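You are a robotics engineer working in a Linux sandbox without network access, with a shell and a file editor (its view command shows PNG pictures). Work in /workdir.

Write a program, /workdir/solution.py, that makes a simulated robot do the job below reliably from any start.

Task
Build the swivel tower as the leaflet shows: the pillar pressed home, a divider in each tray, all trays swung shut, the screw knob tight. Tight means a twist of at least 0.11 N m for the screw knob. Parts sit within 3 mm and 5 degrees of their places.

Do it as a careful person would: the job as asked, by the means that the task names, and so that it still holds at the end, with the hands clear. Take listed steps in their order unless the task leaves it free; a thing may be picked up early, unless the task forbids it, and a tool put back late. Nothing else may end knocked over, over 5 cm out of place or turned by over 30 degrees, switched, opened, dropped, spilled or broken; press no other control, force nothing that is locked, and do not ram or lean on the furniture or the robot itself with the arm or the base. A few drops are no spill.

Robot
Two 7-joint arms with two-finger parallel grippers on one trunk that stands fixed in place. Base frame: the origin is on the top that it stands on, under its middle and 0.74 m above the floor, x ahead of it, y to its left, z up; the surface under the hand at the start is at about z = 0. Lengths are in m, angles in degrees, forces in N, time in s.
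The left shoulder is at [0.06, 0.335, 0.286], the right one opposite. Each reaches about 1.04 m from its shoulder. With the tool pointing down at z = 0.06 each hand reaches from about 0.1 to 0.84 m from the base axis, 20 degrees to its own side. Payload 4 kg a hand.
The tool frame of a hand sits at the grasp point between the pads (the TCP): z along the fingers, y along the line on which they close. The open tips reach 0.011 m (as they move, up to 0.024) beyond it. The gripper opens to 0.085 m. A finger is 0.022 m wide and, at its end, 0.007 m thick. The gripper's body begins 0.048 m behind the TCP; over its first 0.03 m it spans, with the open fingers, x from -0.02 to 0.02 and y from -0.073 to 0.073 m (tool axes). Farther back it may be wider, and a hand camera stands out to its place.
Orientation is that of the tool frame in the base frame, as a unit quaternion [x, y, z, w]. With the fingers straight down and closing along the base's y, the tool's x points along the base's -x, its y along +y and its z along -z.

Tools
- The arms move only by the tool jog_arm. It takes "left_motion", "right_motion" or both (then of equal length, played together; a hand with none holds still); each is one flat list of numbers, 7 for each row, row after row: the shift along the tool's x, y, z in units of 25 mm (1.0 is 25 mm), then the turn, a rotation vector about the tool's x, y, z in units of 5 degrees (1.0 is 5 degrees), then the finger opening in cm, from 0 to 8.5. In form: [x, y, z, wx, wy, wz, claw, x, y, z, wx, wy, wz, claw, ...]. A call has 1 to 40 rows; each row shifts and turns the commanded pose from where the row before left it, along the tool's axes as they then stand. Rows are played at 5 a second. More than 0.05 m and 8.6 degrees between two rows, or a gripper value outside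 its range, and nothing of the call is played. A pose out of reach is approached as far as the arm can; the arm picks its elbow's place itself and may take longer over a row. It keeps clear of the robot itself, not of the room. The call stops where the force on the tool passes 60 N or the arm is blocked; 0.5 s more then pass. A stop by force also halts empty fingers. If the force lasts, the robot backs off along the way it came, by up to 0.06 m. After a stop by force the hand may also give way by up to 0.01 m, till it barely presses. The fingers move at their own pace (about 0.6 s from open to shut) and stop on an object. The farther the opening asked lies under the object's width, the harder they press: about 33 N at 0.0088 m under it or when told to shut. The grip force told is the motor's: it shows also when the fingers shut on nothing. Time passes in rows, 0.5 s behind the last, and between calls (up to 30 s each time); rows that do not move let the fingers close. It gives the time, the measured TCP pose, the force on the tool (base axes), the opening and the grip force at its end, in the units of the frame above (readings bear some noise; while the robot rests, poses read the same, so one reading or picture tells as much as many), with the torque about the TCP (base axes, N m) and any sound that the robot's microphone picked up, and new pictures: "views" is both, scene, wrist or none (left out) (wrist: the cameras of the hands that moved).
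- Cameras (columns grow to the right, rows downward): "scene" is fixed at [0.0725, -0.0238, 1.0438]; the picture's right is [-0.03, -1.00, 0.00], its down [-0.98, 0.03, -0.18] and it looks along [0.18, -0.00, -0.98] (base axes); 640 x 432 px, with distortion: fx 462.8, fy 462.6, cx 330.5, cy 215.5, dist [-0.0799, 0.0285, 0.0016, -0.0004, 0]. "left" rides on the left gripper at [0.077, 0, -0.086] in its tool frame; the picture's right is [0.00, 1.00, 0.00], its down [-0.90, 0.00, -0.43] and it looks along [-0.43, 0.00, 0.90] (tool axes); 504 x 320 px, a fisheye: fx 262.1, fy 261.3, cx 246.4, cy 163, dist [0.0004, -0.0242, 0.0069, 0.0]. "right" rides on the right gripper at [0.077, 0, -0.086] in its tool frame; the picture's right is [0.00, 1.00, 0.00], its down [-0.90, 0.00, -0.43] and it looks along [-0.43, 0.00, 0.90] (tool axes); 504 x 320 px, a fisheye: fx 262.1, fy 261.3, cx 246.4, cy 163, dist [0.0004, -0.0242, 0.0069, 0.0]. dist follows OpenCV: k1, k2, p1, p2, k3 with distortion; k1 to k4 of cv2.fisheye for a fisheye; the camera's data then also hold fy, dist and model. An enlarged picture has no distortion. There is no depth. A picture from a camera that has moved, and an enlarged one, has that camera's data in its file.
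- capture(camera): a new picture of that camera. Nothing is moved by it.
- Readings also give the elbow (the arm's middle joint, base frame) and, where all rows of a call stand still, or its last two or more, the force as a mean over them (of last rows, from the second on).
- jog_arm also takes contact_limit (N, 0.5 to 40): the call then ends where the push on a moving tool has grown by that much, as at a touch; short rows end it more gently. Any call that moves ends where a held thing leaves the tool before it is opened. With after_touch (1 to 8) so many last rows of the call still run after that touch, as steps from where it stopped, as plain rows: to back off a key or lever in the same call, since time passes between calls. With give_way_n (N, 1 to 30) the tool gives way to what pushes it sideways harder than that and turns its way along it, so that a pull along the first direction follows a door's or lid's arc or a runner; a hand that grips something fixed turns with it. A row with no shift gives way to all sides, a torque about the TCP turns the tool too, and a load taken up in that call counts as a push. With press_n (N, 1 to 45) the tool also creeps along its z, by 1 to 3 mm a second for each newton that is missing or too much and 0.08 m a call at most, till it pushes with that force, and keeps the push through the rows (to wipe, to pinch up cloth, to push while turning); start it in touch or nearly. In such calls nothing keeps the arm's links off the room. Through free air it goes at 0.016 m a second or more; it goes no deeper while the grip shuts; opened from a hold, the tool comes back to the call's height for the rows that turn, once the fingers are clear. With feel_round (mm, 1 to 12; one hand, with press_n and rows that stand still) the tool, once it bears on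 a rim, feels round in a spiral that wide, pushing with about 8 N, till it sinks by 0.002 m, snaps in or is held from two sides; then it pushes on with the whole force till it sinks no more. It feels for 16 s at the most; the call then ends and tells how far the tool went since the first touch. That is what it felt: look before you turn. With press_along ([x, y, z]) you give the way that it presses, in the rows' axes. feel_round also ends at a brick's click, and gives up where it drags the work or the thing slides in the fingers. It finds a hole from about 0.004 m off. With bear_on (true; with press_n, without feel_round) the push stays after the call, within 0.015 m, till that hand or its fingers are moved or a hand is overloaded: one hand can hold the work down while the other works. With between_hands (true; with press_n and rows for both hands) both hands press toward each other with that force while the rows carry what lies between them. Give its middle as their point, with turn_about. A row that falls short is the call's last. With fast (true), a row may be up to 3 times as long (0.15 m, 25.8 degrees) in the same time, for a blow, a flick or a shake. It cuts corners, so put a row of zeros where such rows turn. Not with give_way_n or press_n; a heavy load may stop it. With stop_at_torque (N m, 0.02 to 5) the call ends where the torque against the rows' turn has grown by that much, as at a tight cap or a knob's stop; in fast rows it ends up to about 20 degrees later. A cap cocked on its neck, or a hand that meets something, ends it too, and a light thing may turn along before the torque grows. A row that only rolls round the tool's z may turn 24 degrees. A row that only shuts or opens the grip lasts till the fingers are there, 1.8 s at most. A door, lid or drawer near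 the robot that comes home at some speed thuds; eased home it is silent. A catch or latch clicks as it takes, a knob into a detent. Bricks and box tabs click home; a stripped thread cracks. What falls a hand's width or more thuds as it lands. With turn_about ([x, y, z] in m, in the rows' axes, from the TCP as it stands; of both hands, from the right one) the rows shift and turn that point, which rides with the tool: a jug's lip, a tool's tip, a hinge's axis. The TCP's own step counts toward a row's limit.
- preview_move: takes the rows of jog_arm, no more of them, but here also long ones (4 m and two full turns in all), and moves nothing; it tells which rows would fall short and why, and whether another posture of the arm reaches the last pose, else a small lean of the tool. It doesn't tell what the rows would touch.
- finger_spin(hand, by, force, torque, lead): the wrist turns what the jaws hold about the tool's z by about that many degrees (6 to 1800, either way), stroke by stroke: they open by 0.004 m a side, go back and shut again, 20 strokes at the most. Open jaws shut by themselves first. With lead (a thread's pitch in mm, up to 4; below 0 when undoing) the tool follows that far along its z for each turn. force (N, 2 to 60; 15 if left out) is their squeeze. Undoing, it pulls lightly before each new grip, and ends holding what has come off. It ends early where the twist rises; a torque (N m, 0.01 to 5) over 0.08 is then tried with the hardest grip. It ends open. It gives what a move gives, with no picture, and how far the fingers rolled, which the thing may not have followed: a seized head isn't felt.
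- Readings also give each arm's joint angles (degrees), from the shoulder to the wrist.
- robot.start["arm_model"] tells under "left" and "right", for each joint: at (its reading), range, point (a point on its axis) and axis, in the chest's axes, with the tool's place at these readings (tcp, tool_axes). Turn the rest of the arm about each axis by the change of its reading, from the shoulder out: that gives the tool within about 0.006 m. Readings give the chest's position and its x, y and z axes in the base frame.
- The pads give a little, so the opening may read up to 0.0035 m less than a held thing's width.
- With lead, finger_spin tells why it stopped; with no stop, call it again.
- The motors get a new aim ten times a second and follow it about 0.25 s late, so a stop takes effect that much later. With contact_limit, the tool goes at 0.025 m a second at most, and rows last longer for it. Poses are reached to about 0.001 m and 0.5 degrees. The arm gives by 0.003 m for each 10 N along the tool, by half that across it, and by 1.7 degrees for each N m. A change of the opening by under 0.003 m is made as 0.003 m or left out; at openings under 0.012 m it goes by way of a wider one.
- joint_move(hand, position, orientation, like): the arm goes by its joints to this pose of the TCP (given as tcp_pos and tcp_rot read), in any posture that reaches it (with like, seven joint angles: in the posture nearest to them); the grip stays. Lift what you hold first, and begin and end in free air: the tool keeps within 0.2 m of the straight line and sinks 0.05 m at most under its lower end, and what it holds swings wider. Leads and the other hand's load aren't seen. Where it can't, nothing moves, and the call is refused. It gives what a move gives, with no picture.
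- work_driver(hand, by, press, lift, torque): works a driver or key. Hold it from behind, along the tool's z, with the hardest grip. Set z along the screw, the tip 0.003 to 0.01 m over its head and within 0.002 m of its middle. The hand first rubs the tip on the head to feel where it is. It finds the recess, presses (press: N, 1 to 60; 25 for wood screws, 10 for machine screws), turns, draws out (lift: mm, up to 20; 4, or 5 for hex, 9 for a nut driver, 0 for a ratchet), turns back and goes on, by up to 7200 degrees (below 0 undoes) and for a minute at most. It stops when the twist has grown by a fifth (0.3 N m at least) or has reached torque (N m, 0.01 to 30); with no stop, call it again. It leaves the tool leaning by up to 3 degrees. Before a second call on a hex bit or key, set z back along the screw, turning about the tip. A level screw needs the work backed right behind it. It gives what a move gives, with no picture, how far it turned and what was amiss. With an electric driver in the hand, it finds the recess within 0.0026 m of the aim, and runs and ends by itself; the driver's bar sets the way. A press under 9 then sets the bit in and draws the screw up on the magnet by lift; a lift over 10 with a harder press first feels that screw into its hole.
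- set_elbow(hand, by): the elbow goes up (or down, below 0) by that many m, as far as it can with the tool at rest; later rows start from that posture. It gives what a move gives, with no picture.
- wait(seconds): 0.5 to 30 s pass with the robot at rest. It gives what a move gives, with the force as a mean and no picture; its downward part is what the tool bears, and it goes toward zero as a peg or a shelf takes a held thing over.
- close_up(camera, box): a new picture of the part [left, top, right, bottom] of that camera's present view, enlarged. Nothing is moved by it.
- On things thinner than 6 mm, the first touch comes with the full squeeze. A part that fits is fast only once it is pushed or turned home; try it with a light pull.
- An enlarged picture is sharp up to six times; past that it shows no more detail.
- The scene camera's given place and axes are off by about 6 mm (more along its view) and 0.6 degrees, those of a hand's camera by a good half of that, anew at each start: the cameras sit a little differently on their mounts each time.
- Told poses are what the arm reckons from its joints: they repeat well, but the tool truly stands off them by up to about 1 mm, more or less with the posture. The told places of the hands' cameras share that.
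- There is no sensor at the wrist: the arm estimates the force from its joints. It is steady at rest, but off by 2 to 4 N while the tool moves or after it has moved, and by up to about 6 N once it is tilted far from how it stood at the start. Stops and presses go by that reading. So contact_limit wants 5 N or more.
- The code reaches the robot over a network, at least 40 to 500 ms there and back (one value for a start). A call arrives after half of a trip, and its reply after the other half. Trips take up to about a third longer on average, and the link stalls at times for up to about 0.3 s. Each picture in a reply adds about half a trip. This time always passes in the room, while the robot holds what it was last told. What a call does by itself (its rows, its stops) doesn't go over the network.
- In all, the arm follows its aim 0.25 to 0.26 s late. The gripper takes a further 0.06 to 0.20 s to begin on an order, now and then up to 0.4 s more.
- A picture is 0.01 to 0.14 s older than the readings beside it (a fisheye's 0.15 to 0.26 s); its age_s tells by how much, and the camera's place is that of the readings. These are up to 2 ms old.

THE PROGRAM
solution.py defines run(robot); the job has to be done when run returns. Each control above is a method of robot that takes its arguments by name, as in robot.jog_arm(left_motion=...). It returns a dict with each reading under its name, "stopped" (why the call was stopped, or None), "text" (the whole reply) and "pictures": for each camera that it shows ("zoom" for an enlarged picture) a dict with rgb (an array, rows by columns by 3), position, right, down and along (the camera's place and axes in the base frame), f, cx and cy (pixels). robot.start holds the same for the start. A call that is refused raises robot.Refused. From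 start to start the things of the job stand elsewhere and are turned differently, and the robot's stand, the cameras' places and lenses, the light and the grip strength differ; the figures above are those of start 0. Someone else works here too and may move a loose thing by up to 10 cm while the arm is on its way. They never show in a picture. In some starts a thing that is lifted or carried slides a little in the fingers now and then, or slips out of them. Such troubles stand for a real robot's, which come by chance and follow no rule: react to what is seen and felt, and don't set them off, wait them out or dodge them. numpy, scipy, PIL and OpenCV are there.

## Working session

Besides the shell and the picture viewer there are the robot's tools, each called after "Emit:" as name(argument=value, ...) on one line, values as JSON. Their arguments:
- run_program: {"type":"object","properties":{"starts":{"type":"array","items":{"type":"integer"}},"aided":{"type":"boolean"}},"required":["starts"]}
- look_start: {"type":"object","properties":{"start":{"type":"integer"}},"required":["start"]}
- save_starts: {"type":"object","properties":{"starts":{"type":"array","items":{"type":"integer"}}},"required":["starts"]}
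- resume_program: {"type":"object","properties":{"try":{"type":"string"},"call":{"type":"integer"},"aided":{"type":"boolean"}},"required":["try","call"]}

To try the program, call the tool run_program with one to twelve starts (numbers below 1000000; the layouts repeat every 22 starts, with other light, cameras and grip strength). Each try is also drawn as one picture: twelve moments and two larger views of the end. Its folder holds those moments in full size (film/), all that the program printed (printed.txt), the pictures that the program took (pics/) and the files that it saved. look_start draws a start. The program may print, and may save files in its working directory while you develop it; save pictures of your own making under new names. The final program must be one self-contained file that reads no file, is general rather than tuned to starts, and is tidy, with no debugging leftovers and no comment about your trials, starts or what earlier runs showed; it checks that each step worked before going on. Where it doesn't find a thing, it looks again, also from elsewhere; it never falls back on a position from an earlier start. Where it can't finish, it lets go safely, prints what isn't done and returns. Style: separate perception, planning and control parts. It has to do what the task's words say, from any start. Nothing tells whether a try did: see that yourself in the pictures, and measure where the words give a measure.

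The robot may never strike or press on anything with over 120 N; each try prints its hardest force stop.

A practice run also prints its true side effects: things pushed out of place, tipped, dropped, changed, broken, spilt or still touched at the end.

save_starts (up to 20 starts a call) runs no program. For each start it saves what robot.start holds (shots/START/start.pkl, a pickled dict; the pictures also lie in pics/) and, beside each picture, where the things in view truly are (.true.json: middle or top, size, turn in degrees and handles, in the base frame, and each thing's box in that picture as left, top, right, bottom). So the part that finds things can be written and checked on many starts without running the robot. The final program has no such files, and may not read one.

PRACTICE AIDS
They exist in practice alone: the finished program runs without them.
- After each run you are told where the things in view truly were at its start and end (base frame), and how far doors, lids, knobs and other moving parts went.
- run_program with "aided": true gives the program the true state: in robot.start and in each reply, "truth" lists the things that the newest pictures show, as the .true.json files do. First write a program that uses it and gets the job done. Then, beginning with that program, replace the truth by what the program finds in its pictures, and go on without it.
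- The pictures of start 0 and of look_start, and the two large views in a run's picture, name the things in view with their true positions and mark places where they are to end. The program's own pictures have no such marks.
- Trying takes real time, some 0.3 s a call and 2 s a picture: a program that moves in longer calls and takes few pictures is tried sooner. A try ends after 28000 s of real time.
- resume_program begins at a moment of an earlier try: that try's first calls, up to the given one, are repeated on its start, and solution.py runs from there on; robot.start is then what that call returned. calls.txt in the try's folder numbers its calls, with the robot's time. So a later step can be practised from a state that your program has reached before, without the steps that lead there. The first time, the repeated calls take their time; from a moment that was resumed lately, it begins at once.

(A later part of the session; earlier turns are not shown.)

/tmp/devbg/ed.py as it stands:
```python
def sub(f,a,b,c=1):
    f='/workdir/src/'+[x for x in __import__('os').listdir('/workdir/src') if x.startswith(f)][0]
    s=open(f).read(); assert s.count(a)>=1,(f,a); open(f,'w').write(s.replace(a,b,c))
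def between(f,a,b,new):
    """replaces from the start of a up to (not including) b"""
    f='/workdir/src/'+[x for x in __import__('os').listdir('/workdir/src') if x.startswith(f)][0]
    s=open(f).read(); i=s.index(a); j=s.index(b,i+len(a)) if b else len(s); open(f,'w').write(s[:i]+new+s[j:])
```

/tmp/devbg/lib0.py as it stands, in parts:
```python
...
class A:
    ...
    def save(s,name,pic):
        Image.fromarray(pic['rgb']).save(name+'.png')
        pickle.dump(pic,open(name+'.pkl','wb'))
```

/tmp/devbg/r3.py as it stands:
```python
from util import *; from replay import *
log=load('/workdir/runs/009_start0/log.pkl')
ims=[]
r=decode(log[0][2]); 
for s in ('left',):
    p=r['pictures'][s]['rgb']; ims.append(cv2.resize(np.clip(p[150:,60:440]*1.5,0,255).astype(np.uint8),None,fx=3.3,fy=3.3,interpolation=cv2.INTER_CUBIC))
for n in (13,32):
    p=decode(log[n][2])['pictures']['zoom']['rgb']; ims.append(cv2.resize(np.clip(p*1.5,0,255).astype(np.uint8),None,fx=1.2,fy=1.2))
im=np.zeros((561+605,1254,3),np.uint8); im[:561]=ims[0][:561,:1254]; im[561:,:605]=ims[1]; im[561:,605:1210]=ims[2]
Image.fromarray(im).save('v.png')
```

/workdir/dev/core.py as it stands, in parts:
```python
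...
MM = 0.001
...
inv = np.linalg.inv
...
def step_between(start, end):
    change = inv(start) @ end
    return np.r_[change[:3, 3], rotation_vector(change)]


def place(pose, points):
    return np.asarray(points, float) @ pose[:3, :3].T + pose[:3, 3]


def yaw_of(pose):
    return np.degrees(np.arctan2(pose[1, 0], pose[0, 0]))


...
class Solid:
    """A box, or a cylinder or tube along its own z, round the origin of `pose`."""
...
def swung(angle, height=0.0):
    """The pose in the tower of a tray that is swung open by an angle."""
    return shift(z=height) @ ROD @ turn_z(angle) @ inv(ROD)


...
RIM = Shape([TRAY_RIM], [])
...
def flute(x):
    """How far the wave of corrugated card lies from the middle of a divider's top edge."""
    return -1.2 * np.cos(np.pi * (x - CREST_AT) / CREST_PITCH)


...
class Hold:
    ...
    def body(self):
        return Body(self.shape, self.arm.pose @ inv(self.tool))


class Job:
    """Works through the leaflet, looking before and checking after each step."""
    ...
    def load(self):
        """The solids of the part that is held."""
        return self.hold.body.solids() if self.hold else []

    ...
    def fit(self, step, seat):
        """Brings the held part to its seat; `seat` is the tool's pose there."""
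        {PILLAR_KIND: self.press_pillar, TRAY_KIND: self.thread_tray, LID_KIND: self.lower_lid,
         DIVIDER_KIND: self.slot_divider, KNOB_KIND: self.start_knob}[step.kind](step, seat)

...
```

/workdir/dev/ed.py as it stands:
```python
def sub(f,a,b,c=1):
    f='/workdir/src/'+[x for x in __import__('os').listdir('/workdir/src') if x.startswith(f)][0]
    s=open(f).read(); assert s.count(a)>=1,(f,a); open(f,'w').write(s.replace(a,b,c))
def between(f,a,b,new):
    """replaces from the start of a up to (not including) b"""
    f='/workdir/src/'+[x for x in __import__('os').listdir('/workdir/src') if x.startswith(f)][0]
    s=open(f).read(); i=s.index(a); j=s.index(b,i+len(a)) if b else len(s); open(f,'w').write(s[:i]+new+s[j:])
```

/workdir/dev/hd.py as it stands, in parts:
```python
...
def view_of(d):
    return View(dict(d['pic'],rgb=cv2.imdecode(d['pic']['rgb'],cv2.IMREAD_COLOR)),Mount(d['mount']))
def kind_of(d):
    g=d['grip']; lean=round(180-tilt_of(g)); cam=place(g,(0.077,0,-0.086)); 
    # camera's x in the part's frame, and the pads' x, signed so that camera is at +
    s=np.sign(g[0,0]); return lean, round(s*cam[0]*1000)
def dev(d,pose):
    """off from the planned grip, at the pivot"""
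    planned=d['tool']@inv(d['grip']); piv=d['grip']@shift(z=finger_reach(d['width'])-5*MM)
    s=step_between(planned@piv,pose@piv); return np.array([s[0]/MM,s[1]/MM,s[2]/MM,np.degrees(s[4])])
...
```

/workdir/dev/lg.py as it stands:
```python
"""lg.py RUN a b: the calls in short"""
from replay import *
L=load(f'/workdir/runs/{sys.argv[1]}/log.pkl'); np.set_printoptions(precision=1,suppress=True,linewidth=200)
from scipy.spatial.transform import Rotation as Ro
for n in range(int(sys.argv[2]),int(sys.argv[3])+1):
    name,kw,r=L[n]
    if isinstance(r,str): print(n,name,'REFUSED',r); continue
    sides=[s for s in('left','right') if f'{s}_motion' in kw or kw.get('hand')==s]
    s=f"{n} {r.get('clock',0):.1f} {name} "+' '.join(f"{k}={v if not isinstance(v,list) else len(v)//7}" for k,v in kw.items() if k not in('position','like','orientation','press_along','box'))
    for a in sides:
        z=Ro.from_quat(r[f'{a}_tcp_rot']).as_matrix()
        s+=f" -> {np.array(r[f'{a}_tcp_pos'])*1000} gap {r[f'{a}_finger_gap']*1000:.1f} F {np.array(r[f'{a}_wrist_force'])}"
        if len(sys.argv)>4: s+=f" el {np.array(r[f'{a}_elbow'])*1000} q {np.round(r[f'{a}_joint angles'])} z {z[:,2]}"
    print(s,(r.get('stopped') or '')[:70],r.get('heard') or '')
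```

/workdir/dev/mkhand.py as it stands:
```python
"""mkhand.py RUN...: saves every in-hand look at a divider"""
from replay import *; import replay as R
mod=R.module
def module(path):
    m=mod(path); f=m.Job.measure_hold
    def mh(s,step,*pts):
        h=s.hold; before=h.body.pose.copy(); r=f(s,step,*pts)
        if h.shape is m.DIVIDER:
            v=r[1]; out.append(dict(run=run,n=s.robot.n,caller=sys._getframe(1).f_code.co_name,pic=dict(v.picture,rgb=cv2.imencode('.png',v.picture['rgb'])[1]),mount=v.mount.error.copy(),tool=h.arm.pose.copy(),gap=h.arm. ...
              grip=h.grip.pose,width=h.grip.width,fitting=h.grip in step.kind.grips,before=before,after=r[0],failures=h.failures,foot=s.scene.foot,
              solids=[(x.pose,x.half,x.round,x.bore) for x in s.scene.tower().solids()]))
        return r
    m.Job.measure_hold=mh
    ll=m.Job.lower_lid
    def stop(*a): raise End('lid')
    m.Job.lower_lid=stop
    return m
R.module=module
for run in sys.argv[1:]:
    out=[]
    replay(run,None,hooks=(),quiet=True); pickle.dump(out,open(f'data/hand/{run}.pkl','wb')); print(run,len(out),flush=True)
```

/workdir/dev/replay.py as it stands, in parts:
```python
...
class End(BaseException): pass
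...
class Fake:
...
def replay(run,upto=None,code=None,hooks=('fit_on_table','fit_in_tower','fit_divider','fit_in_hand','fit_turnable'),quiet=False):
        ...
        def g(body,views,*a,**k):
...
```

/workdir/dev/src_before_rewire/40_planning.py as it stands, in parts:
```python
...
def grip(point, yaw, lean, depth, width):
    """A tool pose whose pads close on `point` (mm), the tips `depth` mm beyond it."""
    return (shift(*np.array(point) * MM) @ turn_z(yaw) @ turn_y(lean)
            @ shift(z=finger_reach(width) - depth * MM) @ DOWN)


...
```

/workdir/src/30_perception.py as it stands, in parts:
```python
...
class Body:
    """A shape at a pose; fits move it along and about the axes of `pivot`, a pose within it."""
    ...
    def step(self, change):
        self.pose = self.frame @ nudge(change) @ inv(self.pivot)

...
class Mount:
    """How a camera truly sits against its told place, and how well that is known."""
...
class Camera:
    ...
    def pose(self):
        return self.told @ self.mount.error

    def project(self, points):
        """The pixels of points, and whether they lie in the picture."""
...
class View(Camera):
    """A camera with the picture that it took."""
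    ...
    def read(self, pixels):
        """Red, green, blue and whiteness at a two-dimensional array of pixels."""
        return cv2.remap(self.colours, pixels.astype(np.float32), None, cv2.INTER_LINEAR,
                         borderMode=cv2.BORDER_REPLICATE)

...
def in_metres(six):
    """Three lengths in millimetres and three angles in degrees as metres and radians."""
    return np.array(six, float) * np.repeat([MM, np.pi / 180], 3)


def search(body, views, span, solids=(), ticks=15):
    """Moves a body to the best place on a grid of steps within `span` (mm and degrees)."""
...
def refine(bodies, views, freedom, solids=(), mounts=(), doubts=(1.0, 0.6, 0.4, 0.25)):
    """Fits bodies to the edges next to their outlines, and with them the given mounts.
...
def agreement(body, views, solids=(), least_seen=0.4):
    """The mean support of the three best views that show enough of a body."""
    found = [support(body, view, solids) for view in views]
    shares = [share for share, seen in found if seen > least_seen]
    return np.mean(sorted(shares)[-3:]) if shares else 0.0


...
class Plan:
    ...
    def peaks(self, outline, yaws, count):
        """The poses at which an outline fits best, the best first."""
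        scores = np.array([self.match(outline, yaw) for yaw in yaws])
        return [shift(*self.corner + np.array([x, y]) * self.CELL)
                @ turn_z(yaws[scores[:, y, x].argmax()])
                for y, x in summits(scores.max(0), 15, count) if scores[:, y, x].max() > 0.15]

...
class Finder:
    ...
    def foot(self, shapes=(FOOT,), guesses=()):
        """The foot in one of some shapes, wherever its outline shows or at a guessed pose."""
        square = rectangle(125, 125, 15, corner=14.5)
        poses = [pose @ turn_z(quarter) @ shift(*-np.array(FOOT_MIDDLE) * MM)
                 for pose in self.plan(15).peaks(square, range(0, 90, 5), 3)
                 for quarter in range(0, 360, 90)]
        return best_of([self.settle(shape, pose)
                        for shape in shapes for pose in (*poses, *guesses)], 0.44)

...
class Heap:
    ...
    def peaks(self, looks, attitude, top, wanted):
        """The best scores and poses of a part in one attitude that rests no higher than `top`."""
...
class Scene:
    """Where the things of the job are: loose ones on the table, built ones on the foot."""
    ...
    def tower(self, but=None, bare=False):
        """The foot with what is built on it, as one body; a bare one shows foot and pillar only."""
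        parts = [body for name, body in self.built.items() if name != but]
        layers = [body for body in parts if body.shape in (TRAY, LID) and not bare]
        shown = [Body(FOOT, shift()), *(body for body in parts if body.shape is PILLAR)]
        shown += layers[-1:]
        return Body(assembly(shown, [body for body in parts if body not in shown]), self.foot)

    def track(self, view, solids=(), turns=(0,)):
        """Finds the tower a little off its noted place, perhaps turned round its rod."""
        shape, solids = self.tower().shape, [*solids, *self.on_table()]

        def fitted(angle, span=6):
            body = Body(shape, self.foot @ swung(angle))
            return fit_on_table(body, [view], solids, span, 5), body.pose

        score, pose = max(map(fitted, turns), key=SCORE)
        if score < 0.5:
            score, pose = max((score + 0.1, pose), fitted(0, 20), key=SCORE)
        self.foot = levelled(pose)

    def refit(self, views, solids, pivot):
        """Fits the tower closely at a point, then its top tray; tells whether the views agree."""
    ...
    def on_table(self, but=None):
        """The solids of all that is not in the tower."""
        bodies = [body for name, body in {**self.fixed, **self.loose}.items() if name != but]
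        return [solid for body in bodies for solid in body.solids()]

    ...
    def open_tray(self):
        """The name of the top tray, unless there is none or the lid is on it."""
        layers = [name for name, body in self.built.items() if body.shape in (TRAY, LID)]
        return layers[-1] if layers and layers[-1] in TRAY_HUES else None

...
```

View /workdir/dev/v.png

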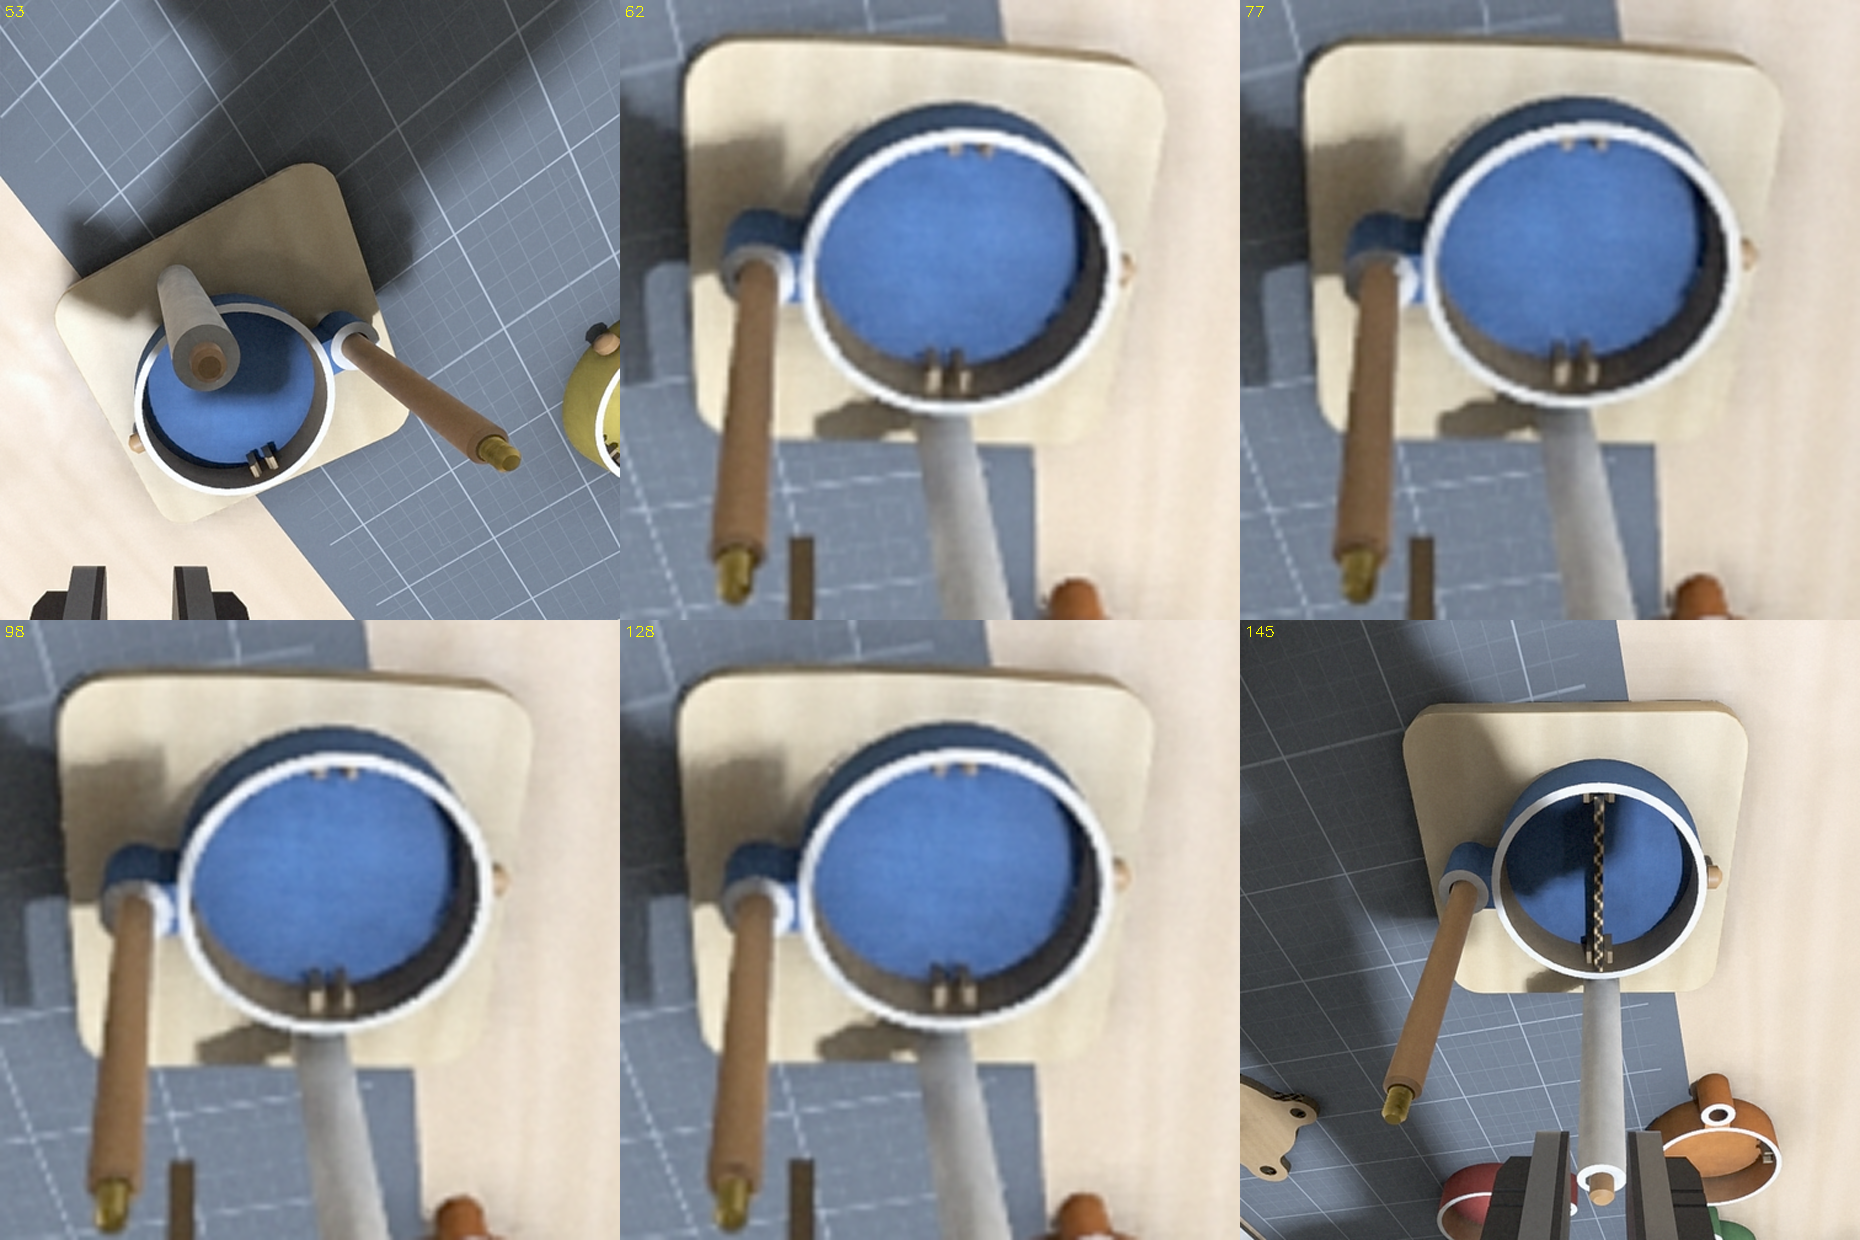

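```bash
cd /workdir/dev; cat > mkalign.py <<'E'
"""mkalign.py RUN[:upto]...: saves the views of every align (overview + close-up) with the scene before"""
from replay import *; import replay as R, os
mod=R.module; st={}
def pack(m,sc):
    name=lambda s:[k for k in('TRAY','LID','KNOB','PILLAR','DIVIDER','RACK','STAND') if getattr(m,k) is s][0]
    return dict(foot=sc.foot.copy(),**{k:{n:(name(b.shape),b.pose.copy()) for n,b in getattr(sc,k).items()} for k in('fixed','loose','built')})
S=lambda L:[(x.pose,x.half,x.round,x.bore) for x in L]
V=lambda v:dict(pic=dict(v.picture,rgb=cv2.imencode('.png',v.picture['rgb'])[1]),mount=v.mount.error.copy(),cover=S(v.cover))
def module(path):
    m=mod(path); f=m.Scene.track; i0=m.Job.__init__; g=m.Scene.refit; fit=m.Job.fit; fg=m.Job.find_grooves
    def init(s,r): i0(s,r); st['job']=s
    m.Job.__init__=init
    def tr(s,v,solids=(),turns=(0,)):
        st['before']=pack(m,s); return f(s,v,solids,turns)
    def rf(s,views,solids,pivot):
        r=g(s,views,solids,pivot); j=st['job']
        if len(views)==2: out.append(dict(run=run,n=j.robot.n,step=j.step.name,views=[V(v) for v in views],before=st['before'],after=pack(m,s),pivot=pivot,held=j.hold.body.pose,grip=j.hold.grip.pose,ok=False,grooves=False))
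        return r
    def ft(s,step,seat): fit(s,step,seat); out[-1]['ok']=True
    def gr(s,*a): out[-1]['grooves']=True; r=fg(s,*a); out[-1]['yaw']=r; return r
    m.Scene.track,m.Scene.refit,m.Job.fit,m.Job.find_grooves=tr,rf,ft,gr
    def stop(*a): raise End('knob')
    m.Job.start_knob=stop
    return m
R.module=module
os.makedirs('data/align',exist_ok=True)
for run in sys.argv[1:]:
    out=[]; run,_,upto=run.partition(':')
    replay(run,int(upto) if upto else None,hooks=(),quiet=True); pickle.dump(out,open(f'data/align/{run}.pkl','wb')); print(run,len(out),flush=True)
E
export OMP_NUM_THREADS=1; time (python3 mkalign.py 035_start84 035_start89:149 035_start88 035_start91 035_start94 & python3 mkalign.py 035_start80 035_start93 035_start92 035_start90; wait)
```

```text
035_start84 17
035_start80 16
035_start89 5
035_start93 13
035_start88 13
035_start92 13
035_start91 13
035_start90 13
035_start94 14
real	4m13.286s
user	7m36.551s
sys	0m4.164s
```

```bash
cd /workdir/dev; cat > ad.py <<'E'
from util import *; import glob, core
def data():
    out=[]
    for f in sorted(glob.glob('/workdir/dev/data/align/*.pkl')): out+=pickle.load(open(f,'rb'))
    return out
def views_of(d):
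    out=[]
    for w in d['views']:
        v=View(dict(w['pic'],rgb=cv2.imdecode(w['pic']['rgb'],cv2.IMREAD_COLOR)),Mount(w['mount'])); v.cover=[Solid(*s) for s in w['cover']]; out.append(v)
    return out
def scene_of(S):
    sc=Scene(); sc.foot=S['foot']
    for k in('fixed','loose','built'): setattr(sc,k,{n:Body(getattr(core,s),p) for n,(s,p) in S[k].items()})
    return sc
def six(a,b): return step_between(a,b)/in_metres([1]*6)
def align(d,V):
    sc=scene_of(d['before']); sc.track(V[0]); sc.refit(V[:1],[],(0,0,0.05)); sc.refit(V,[],d['pivot']); return sc
def tray(sc): return sc.foot@sc.built[sc.open_tray()].pose
if __name__=='__main__':
  for d in data():
    if 'divider' not in d['step']: continue
    V=views_of(d); old=scene_of(d['after']); S=old.tower(old.open_tray()).solids()
    free=Body(RIM,tray(old)); search(free,V[1:],(4,2,4,0,0,0),S,ticks=17); refine([free],V[1:],(3,3,3,0,0,0),S)
    def show(sc): return f"z {sc.foot[2,3]/MM:4.1f} ang {yaw_of(sc.built[sc.open_tray()].pose):4.1f} rim {agreement(Body(RIM,tray(sc)),V[1:],S,0.1):.2f} off {six(tray(sc),free.pose)[:3].round(1)}"
    new=align(d,V)
    print(d['run'][-2:],d['n'],d['step'][15:18],'ok' if d['ok'] else 'XX','G%s'%d.get('yaw','') if d['grooves'] else '  ',show(old),'| free %.2f'%agreement(free,V[1:],S,0.1),'| new',show(new),six(old.foot,new.foot)[[0,1,5]].round(1))
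E
cat > e1.py <<'E'
from ed import *
sub('30','''        """Finds the tower a little off its noted place, perhaps turned round its rod."""
        shape, solids = self.tower().shape, [*solids, *self.on_table()]
''','''        """Finds the tower a little off its noted place, perhaps turned round its rod.

        A tray on top is no guide to that, for it may have swung.
        """
        shape, solids = self.tower(bare=bool(self.open_tray())).shape, [*solids, *self.on_table()]
''')
sub('30','*guesses)], 0.44)','*guesses)], 0.38)')
sub('30','peaks(square, range(0, 90, 5), 3)','peaks(square, range(0, 90, 5), 6)')
E
PYTHONPATH=. python3 e1.py; cd ..; ./build.sh dev/rec.py; cd dev; OMP_NUM_THREADS=1 python3 ad.py
```

```text
80 65 blu ok    z -0.5 ang  0.2 rim 0.61 off [-0.1 -0.   1.3] | free 0.81 | new z -0.5 ang  0.2 rim 0.61 off [-0.1 -0.   1.3] [-0.  0. -0.]
80 110 gre ok    z -1.0 ang -0.1 rim 0.52 off [-0.1 -0.   1.9] | free 0.83 | new z -1.0 ang -0.1 rim 0.52 off [-0.1 -0.   1.9] [-0. -0. -0.]
80 160 yel XX G z -0.2 ang -0.4 rim 0.71 off [-0.1 -0.   1.1] | free 0.87 | new z -0.2 ang -0.4 rim 0.71 off [-0.1 -0.   1.1] [-0. -0. -0.]
80 186 yel XX G z -0.4 ang  0.8 rim 0.54 off [ 0.1 -0.   0.7] | free 0.83 | new z -0.4 ang  0.8 rim 0.54 off [ 0.1 -0.   0.7] [0. 0. 0.]
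80 195 yel ok G0 z -0.4 ang -0.7 rim 0.44 off [ 0. -0.  1.] | free 0.90 | new z -0.4 ang -0.7 rim 0.44 off [ 0.1 -0.   1. ] [-0.  0.  0.]
80 237 ora ok    z -0.2 ang -0.3 rim 0.71 off [ 0.1 -0.   1.1] | free 0.93 | new z -0.2 ang -0.3 rim 0.71 off [ 0.1 -0.   1.1] [0. 0. 0.]
80 305 red ok    z -0.5 ang -0.0 rim 0.64 off [-0.1 -0.   1.3] | free 0.82 | new z -0.4 ang -0.0 rim 0.65 off [-0.1 -0.   1.2] [-0. -0. -0.]
84 64 blu XX G z  0.5 ang -0.2 rim 0.71 off [ 0.  -0.   0.5] | free 0.84 | new z  0.5 ang -0.2 rim 0.71 off [ 0.  -0.   0.5] [ 0. -0. -0.]
84 79 blu XX G z  2.6 ang -0.2 rim 0.28 off [-0.1  0.  -1.5] | free 0.82 | new z  0.5 ang  2.1 rim 0.69 off [0.  0.  0.5] [-2.5  0.1  0.7]
84 100 blu XX G z  2.5 ang -0.1 rim 0.35 off [-0.1  0.  -1.3] | free 0.82 | new z  0.4 ang  2.7 rim 0.59 off [ 0.1 -0.   0.8] [-2.9  0.2  0.8]
84 109 blu XX G z  2.2 ang -0.0 rim 0.40 off [-0.1 -0.  -1.1] | free 0.82 | new z  0.4 ang  2.5 rim 0.62 off [ 0.  -0.   0.7] [-2.6  0.2  0.8]
84 130 blu ok G3.6 z  2.3 ang  0.3 rim 0.36 off [-0.1  0.  -1.3] | free 0.82 | new z  0.1 ang  3.1 rim 0.55 off [ 0.1 -0.   0.8] [-2.8  0.2  0.8]
84 179 gre ok    z -0.1 ang  0.5 rim 0.38 off [ 0.1 -0.   1.2] | free 0.83 | new z -0.1 ang  0.4 rim 0.38 off [ 0.1 -0.   1.2] [0. 0. 0.]
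84 218 yel ok    z  0.5 ang -0.9 rim 0.74 off [ 0.1 -0.   0.5] | free 0.87 | new z  0.5 ang -0.9 rim 0.74 off [ 0.1 -0.   0.5] [-0.  0. -0.]
84 258 ora ok G0 z  0.6 ang  0.4 rim 0.72 off [-0.1  0.   0.7] | free 0.79 | new z  0.6 ang  0.4 rim 0.71 off [-0.1  0.   0.7] [ 0. -0. -0.]
84 298 red ok    z  0.4 ang -0.0 rim 0.55 off [-0.1  0.   1.6] | free 0.77 | new z  0.4 ang -0.0 rim 0.55 off [-0.1  0.   1.6] [-0.  0.  0.]
88 63 blu ok    z  0.4 ang  0.2 rim 0.77 off [0.  0.  0.8] | free 0.84 | new z  0.4 ang  0.1 rim 0.77 off [0.  0.  0.8] [0. 0. 0.]
88 102 gre ok    z  0.9 ang -0.9 rim 0.87 off [0.  0.  0.1] | free 0.87 | new z  0.9 ang -0.9 rim 0.87 off [0.  0.  0.1] [-0.  0.  0.]
88 141 yel ok    z -0.4 ang  0.8 rim 0.17 off [ 0.2 -0.   1.4] | free 0.85 | new z -0.4 ang  0.8 rim 0.17 off [ 0.2 -0.   1.4] [0. 0. 0.]
88 184 ora ok    z -0.2 ang  0.2 rim 0.66 off [0.1 0.  1.2] | free 0.90 | new z -0.2 ang  0.2 rim 0.66 off [0.1 0.  1.2] [0. 0. 0.]
88 224 red ok    z  0.2 ang -0.2 rim 0.79 off [0.1 0.  0.7] | free 0.90 | new z  0.2 ang -0.2 rim 0.79 off [0.  0.  0.7] [0. 0. 0.]
89 91 blu ok    z  0.8 ang -0.9 rim 0.66 off [0.  0.  0.3] | free 0.67 | new z  0.8 ang -0.9 rim 0.66 off [0.  0.  0.3] [ 0. -0.  0.]
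89 132 gre ok    z -0.1 ang  0.7 rim 0.53 off [ 0.1 -0.   0.7] | free 0.73 | new z -0.1 ang  0.7 rim 0.53 off [ 0.1 -0.   0.7] [ 0. -0.  0.]
90 67 blu ok    z -0.7 ang -0.7 rim 0.66 off [0.  0.  1.5] | free 0.89 | new z -0.7 ang -0.7 rim 0.66 off [0.  0.  1.5] [ 0. -0.  0.]
90 110 gre ok    z -0.6 ang  0.1 rim 0.51 off [ 0.1 -0.   0.8] | free 0.85 | new z -0.6 ang  0.1 rim 0.51 off [ 0.1 -0.   0.8] [-0. -0. -0.]
90 161 yel ok    z -0.5 ang  0.5 rim 0.61 off [ 0.1 -0.   0.7] | free 0.88 | new z -0.5 ang  0.5 rim 0.61 off [ 0.1 -0.   0.7] [ 0. -0. -0.]
90 201 ora ok    z -1.1 ang  0.3 rim 0.52 off [ 0.1 -0.   1.5] | free 0.84 | new z -1.1 ang  0.3 rim 0.53 off [ 0.1 -0.   1.5] [-0.  0. -0.]
90 240 red ok    z -0.4 ang -0.5 rim 0.73 off [ 0.1 -0.   0.9] | free 0.86 | new z -0.4 ang -0.5 rim 0.72 off [ 0.1 -0.   0.9] [-0.  0.  0.]
91 65 blu ok    z  0.1 ang -0.2 rim 0.56 off [0.1 0.  0.7] | free 0.81 | new z  0.1 ang -0.2 rim 0.56 off [0.1 0.  0.7] [-0.  0.  0.]
91 109 gre ok    z -0.1 ang  0.0 rim 0.71 off [0.1 0.  1.2] | free 0.82 | new z -0.1 ang  0.0 rim 0.71 off [0.1 0.  1.2] [ 0. -0. -0.]
91 148 yel ok    z -0.2 ang  1.2 rim 0.44 off [ 0.1 -0.   0.8] | free 0.86 | new z -0.2 ang  1.2 rim 0.44 off [ 0.1 -0.   0.8] [-0.  0. -0.]
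91 189 ora ok    z  0.1 ang  0.5 rim 0.53 off [ 0.1 -0.   1.5] | free 0.77 | new z  0.1 ang  0.5 rim 0.53 off [ 0.1 -0.   1.5] [-0. -0. -0.]
91 233 red ok    z  0.1 ang  0.4 rim 0.74 off [ 0.1 -0.   0.9] | free 0.85 | new z  0.1 ang  0.4 rim 0.74 off [ 0.1 -0.   0.9] [ 0. -0.  0.]
92 65 blu ok    z -0.6 ang -0.1 rim 0.80 off [ 0.  -0.   0.1] | free 0.82 | new z -0.6 ang -0.1 rim 0.80 off [ 0.  -0.   0.1] [-0. -0. -0.]
92 121 gre ok    z -0.7 ang  0.2 rim 0.80 off [-0.  -0.   0.1] | free 0.81 | new z -0.7 ang  0.2 rim 0.80 off [-0.  -0.   0.1] [-0.  0.  0.]
92 163 yel ok    z -1.1 ang  0.8 rim 0.67 off [ 0.  -0.   0.4] | free 0.83 | new z -1.1 ang  0.8 rim 0.67 off [ 0.  -0.   0.4] [-0. -0. -0.]
92 206 ora ok    z -0.1 ang -0.0 rim 0.62 off [-0.1  0.   1.3] | free 0.88 | new z -0.2 ang -0.1 rim 0.62 off [-0.1  0.   1.3] [0. 0. 0.]
92 246 red ok    z -0.2 ang  0.2 rim 0.63 off [-0.1 -0.   1.3] | free 0.87 | new z -0.1 ang  0.2 rim 0.64 off [-0.1 -0.   1.2] [-0.  0.  0.]
93 62 blu ok    z -0.2 ang -0.5 rim 0.77 off [ 0.  -0.   0.4] | free 0.91 | new z -0.2 ang -0.5 rim 0.77 off [ 0.  -0.   0.3] [ 0. -0.  0.]
93 103 gre ok    z -0.4 ang  0.2 rim 0.90 off [ 0. -0.  0.] | free 0.90 | new z -0.4 ang  0.2 rim 0.90 off [ 0. -0.  0.] [-0.  0. -0.]
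93 142 yel ok G2 z -0.1 ang  0.8 rim 0.57 off [ 0.2 -0.1  0.6] | free 0.85 | new z -0.2 ang  0.8 rim 0.56 off [ 0.2 -0.1  0.7] [-0.  0.  0.]
93 187 ora ok    z  0.3 ang -0.1 rim 0.74 off [-0.1  0.   0.8] | free 0.84 | new z  0.3 ang -0.1 rim 0.75 off [-0.1  0.   0.8] [-0. -0. -0.]
93 227 red ok    z  0.1 ang  0.1 rim 0.83 off [-0.1 -0.   0.6] | free 0.88 | new z  0.1 ang  0.1 rim 0.83 off [-0.1  0.   0.6] [-0. -0.  0.]
94 63 blu ok    z -0.4 ang  0.3 rim 0.67 off [-0.   0.   1.5] | free 0.86 | new z -0.4 ang  0.3 rim 0.67 off [-0.   0.   1.5] [-0.  0.  0.]
94 119 gre ok    z -0.7 ang -0.8 rim 0.58 off [-0.  -0.   1.9] | free 0.85 | new z -0.7 ang -0.8 rim 0.58 off [-0.  -0.   1.9] [-0.  0. -0.]
94 158 yel ok    z -0.3 ang -0.4 rim 0.70 off [-0.   0.   1.4] | free 0.87 | new z -0.3 ang -0.4 rim 0.70 off [-0.   0.   1.4] [-0. -0. -0.]
94 213 ora ok    z -0.2 ang -0.3 rim 0.70 off [-0.1  0.   0.9] | free 0.86 | new z -0.2 ang -0.3 rim 0.70 off [-0.1  0.   0.9] [0. 0. 0.]
94 262 red ok    z -0.2 ang  1.3 rim 0.70 off [-0.1 -0.   1.1] | free 0.88 | new z -0.2 ang  1.3 rim 0.70 off [-0.1 -0.   1.1] [-0. -0. -0.]
```

```bash
cd /workdir/dev; python3 lg.py 035_start80 156 203 | cut -c1-150; OMP_NUM_THREADS=1 python3 r3.py 035_start80 "[160,186,195]" 3
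```

```text
156 297.9 jog_arm right_motion=3 -> [ 461.5 -284.6   89.3] gap 3.1 F [ 1.2 -0.6 -1.4]  
157 301.7 jog_arm right_motion=11 -> [192.7   5.3 210.5] gap 3.1 F [ 2.5  0.2 -0.3]  
158 0.0 capture camera=right  
159 304.0 jog_arm right_motion=4 -> [204.8 -29.4 131.1] gap 3.1 F [1.6 0.2 0.5]  
160 0.0 close_up camera=right  
161 306.2 jog_arm right_motion=2 -> [202.4 -23.8 130.7] gap 3.1 F [ 0.3  1.2 -0.5]  
162 308.9 jog_arm right_motion=13 contact_limit=7 -> [202.4 -22.8 120.9] gap 3.1 F [1.6 0.2 3.2] stopped in row 9 (right hand): the force on the tool 
163 310.2 jog_arm right_motion=2 -> [202.4 -22.4 120.9] gap 3.1 F [0.9 0.4 5. ]  
164 312.2 jog_arm right_motion=6 contact_limit=7 -> [202.4 -22.8 150.5] gap 3.1 F [0.5 0.1 1.3]  
165 314.0 jog_arm right_motion=5 -> [202.1 -22.4 213.4] gap 3.1 F [ 1.4 -0.2  0.1]  
166 0.0 close_up camera=right  
167 325.5 jog_arm right_motion=33 -> [350.2   1.6  65.8] gap 3.1 F [ 0.   1.1 -0.3]  
168 327.9 jog_arm right_motion=8 contact_limit=7 -> [350.6   0.6  34.6] gap 3.1 F [1.8 0.4 1.3]  
169 329.4 jog_arm right_motion=1 -> [350.5   0.5  34.5] gap 12.0 F [1.7 0.2 0.5]  
170 331.0 jog_arm right_motion=4 -> [350.4   1.4  65.2] gap 12.0 F [ 1.   1.6 -0.1]  
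171 332.2 jog_arm right_motion=2 -> [350.1   1.2  64.8] gap 12.0 F [0.8 1.5 0. ]  
172 333.2 jog_arm right_motion=1 -> [350.2   1.2  64.8] gap 12.0 F [ 0.8  1.6 -0.1]  
173 335.3 jog_arm right_motion=6 contact_limit=7 -> [350.4   1.   95.2] gap 12.0 F [1.1 0.2 2. ]  
174 336.7 jog_arm right_motion=3 -> [350.3   1.1 114.7] gap 12.0 F [-0.7  1.1 -1.6]  
175 338.6 jog_arm left_motion=4 -> [439.  330.2 320.9] gap 13.9 F [ 0.2  0.2 -1.6]  
176 344.0 jog_arm right_motion=23 -> [340.4   1.   95. ] gap 14.9 F [-0.1  2.9  0.1]  
177 0.0 close_up camera=right  
178 345.8 jog_arm right_motion=2 -> [349.    1.2  56.7] gap 14.9 F [0.7 2.7 0.7]  
179 347.6 jog_arm right_motion=5 contact_limit=7 -> [349.   -0.2  35.7] gap 14.9 F [1.1 3.8 0.1]  
180 348.9 jog_arm right_motion=1 -> [349.    0.   36.1] gap 3.1 F [1.  4.  0.4]  
181 350.5 jog_arm right_motion=4 contact_limit=7 -> [348.8   0.7  52.2] gap 3.1 F [-0.2  2.9 -0.2]  
182 351.9 jog_arm right_motion=3 -> [348.9   0.9  81.3] gap 3.1 F [0.7 1.5 0.8]  
183 355.6 jog_arm right_motion=14 -> [243.6 -23.4 212.7] gap 3.1 F [2.8 2.3 1. ]  
184 0.0 capture camera=right  
185 357.9 jog_arm right_motion=4 -> [204.1 -30.4 132.9] gap 3.1 F [ 0.9  1.2 -0.2]  
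186 0.0 close_up camera=right  
187 360.2 jog_arm right_motion=2 -> [203.5 -36.3 131.5] gap 3.1 F [1.  2.6 1.1]  
188 363.1 jog_arm right_motion=13 contact_limit=7 -> [204.1 -34.7 120.7] gap 3.1 F [2.8 2.5 0.6] stopped in row 10 (right hand): the force on the tool
189 364.3 jog_arm right_motion=2 -> [204.  -34.4 120.9] gap 3.1 F [2.6 2.6 0.8]  
190 366.4 jog_arm right_motion=6 contact_limit=7 -> [204.2 -34.9 151.1] gap 3.1 F [ 1.6  2.2 -0.2]  
191 368.2 jog_arm right_motion=5 -> [203.7 -35.1 214.9] gap 3.1 F [1.  0.2 1.3]  
192 369.4 jog_arm right_motion=2 -> [242.8 -27.1 215. ] gap 3.1 F [0.  1.7 1.2]  
193 0.0 capture camera=right  
194 371.8 jog_arm right_motion=4 -> [205.9 -38.2 134.6] gap 3.1 F [2.3 1.7 0.8]  
195 0.0 close_up camera=right  
196 374.2 jog_arm right_motion=2 -> [206.5 -38.9 132.4] gap 3.1 F [0.3 1.1 0.6]  
197 377.3 jog_arm right_motion=13 contact_limit=7 -> [206.3 -37.2 115.3] gap 3.1 F [1.9 1.  2.4] stopped in row 11 (right hand): the force on the tool
198 378.8 jog_arm right_motion=5 contact_limit=7 -> [206.3 -37.1 115.3] gap 3.1 F [1.7 0.7 3.6] stopped in row 3 (right hand): the force on the tool c
199 381.0 jog_arm right_motion=9 contact_limit=7 -> [205.3 -36.6 115.6] gap 3.1 F [0.3 2.1 1.6] stopped in row 7 (right hand): the force on the tool c
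200 383.6 jog_arm right_motion=9 contact_limit=7 -> [207.4 -37.2 104.2] gap 3.1 F [1.3 1.5 0.4]  
201 0.0 close_up camera=right  
202 386.7 jog_arm right_motion=6 contact_limit=7 -> [206.3 -38.6 105. ] gap 3.1 F [1.6 1.8 2.2]  
203 388.0 jog_arm right_motion=1 -> [206.3 -39.5 103.8] gap 12.0 F [1.1 1.6 1.9]  
160 foot [206.4 -46.5  -0.2] 101.5 {'yellow': (np.float64(-0.4), [-0.7, -0.5, 63.0])} [-6.8  0.2 -2.1  0.  -0.5  0. ]
186 foot [206.2 -46.1  -0.4] 101.5 {'yellow': (np.float64(0.8), [0.8, -0.7, 63.0])} [-5.7 -0.6  0.3 -0.   0.5 -0. ]
195 foot [207.8 -48.2  -0.4] 100.0 {'yellow': (np.float64(-0.7), [-0.6, -0.9, 63.0])} [-4.8 -0.6 -1.  -0.   1.5 -0. ]
```

View /workdir/dev/v.png

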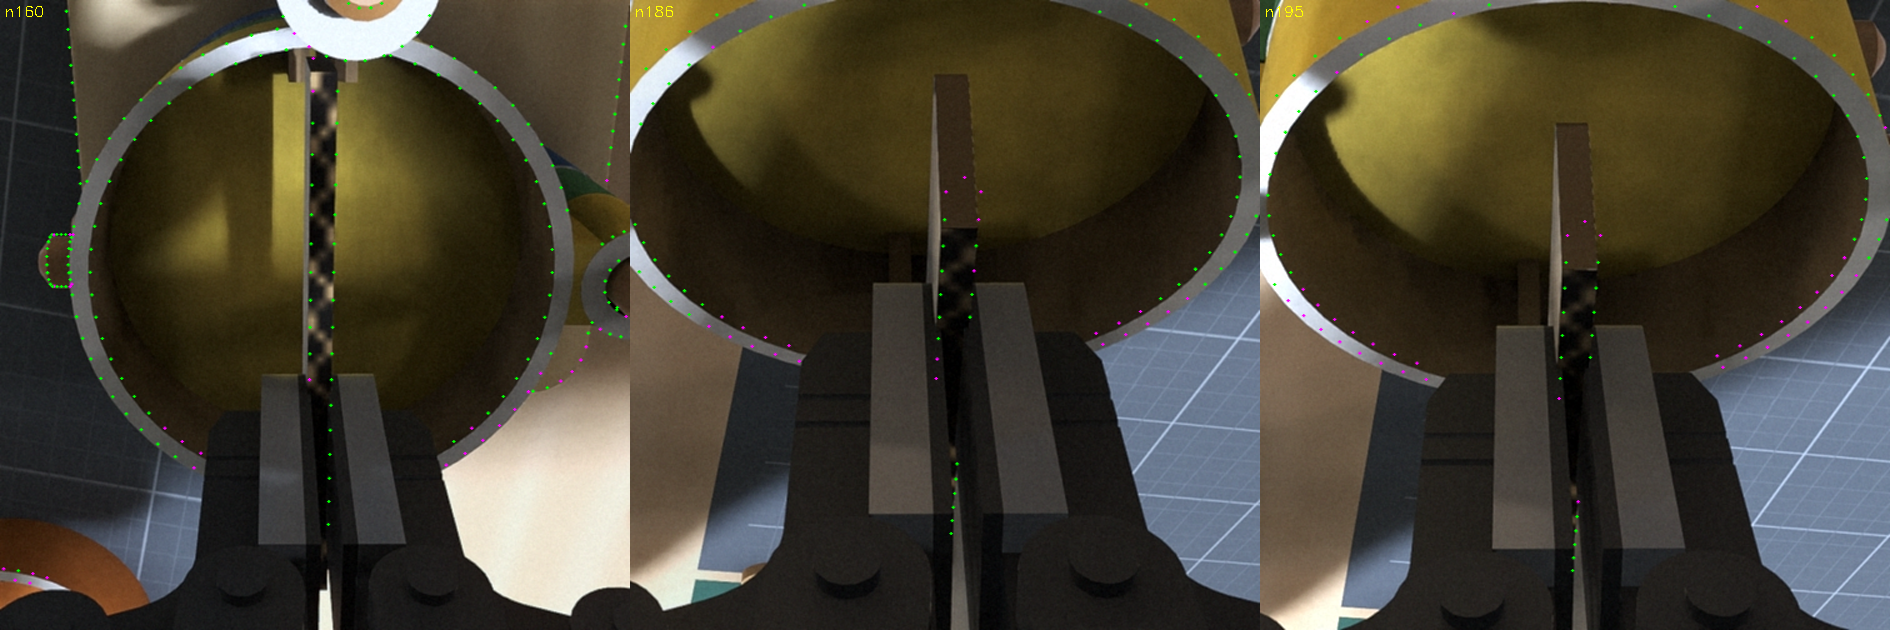

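```bash
cd /workdir/dev; OMP_NUM_THREADS=1 python3 mkhand.py 035_start80 & OMP_NUM_THREADS=1 python3 mkhand.py 035_start84 035_start93; wait; cat > hd5.py <<'E'
from hd import *
ims=[]
for d in data():
    if d['run'] in('035_start80',) and d['caller']=='align' or (d['run'],d['n'])==('034_start80',113):
        v=view_of(d); planned=d['tool']@inv(d['grip']); print(d['run'],d['n'],kind_of(d),dev(d,d['after']).round(1),(place(inv(d['tool']),v.pose[:3,3])/MM).round(1))
        for pose in (planned,d['after']):
            x,y=np.meshgrid(np.arange(-48,48,0.1),np.arange(-4,4,0.1)); P=place(pose,np.dstack([x,y,20+0*x])*MM)
            im=v.read(v.project(P)[0])[...,:3]; im=(255*(im/255)**0.55).astype(np.uint8)
            for xx in np.arange(-37,37.1,0.5): im[int(40+10*flute(xx)),int(480+10*xx)]=(255,0,0)
            cv2.putText(im,str(d['n']),(2,14),0,0.45,(255,255,0),1); ims.append(im)
save(ims,2)
E
OMP_NUM_THREADS=1 python3 hd5.py
```

```text
035_start84 16
035_start80 12
035_start93 10
034_start80 113 (24, 121) [ 5.3  0.7 -0.3 -0.5] [ 78.3  -5.5 -86.9]
035_start80 65 (6, 49) [ 0.  -0.9  0.5  0. ] [ 77.9  -6.8 -86.9]
035_start80 110 (6, 49) [ 0.3 -0.6  0.5  0. ] [ 77.8  -6.8 -87.2]
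035_start80 160 (6, 49) [ 7.  -0.1  2.   0.5] [ 77.8  -6.3 -87.1]
035_start80 186 (24, 121) [ 5.5  0.6 -0.2 -0.5] [ 78.2  -5.9 -87. ]
035_start80 195 (24, 121) [ 4.3  0.6  1.1 -1.5] [ 78.   -6.  -87.3]
035_start80 237 (0, 77) [-1.5  0.9  0.  -0.5] [ 78.1  -5.3 -87.2]
035_start80 305 (0, 77) [ 1.  -0.2  0.8  0.5] [ 78.2   1.7 -92.8]
```

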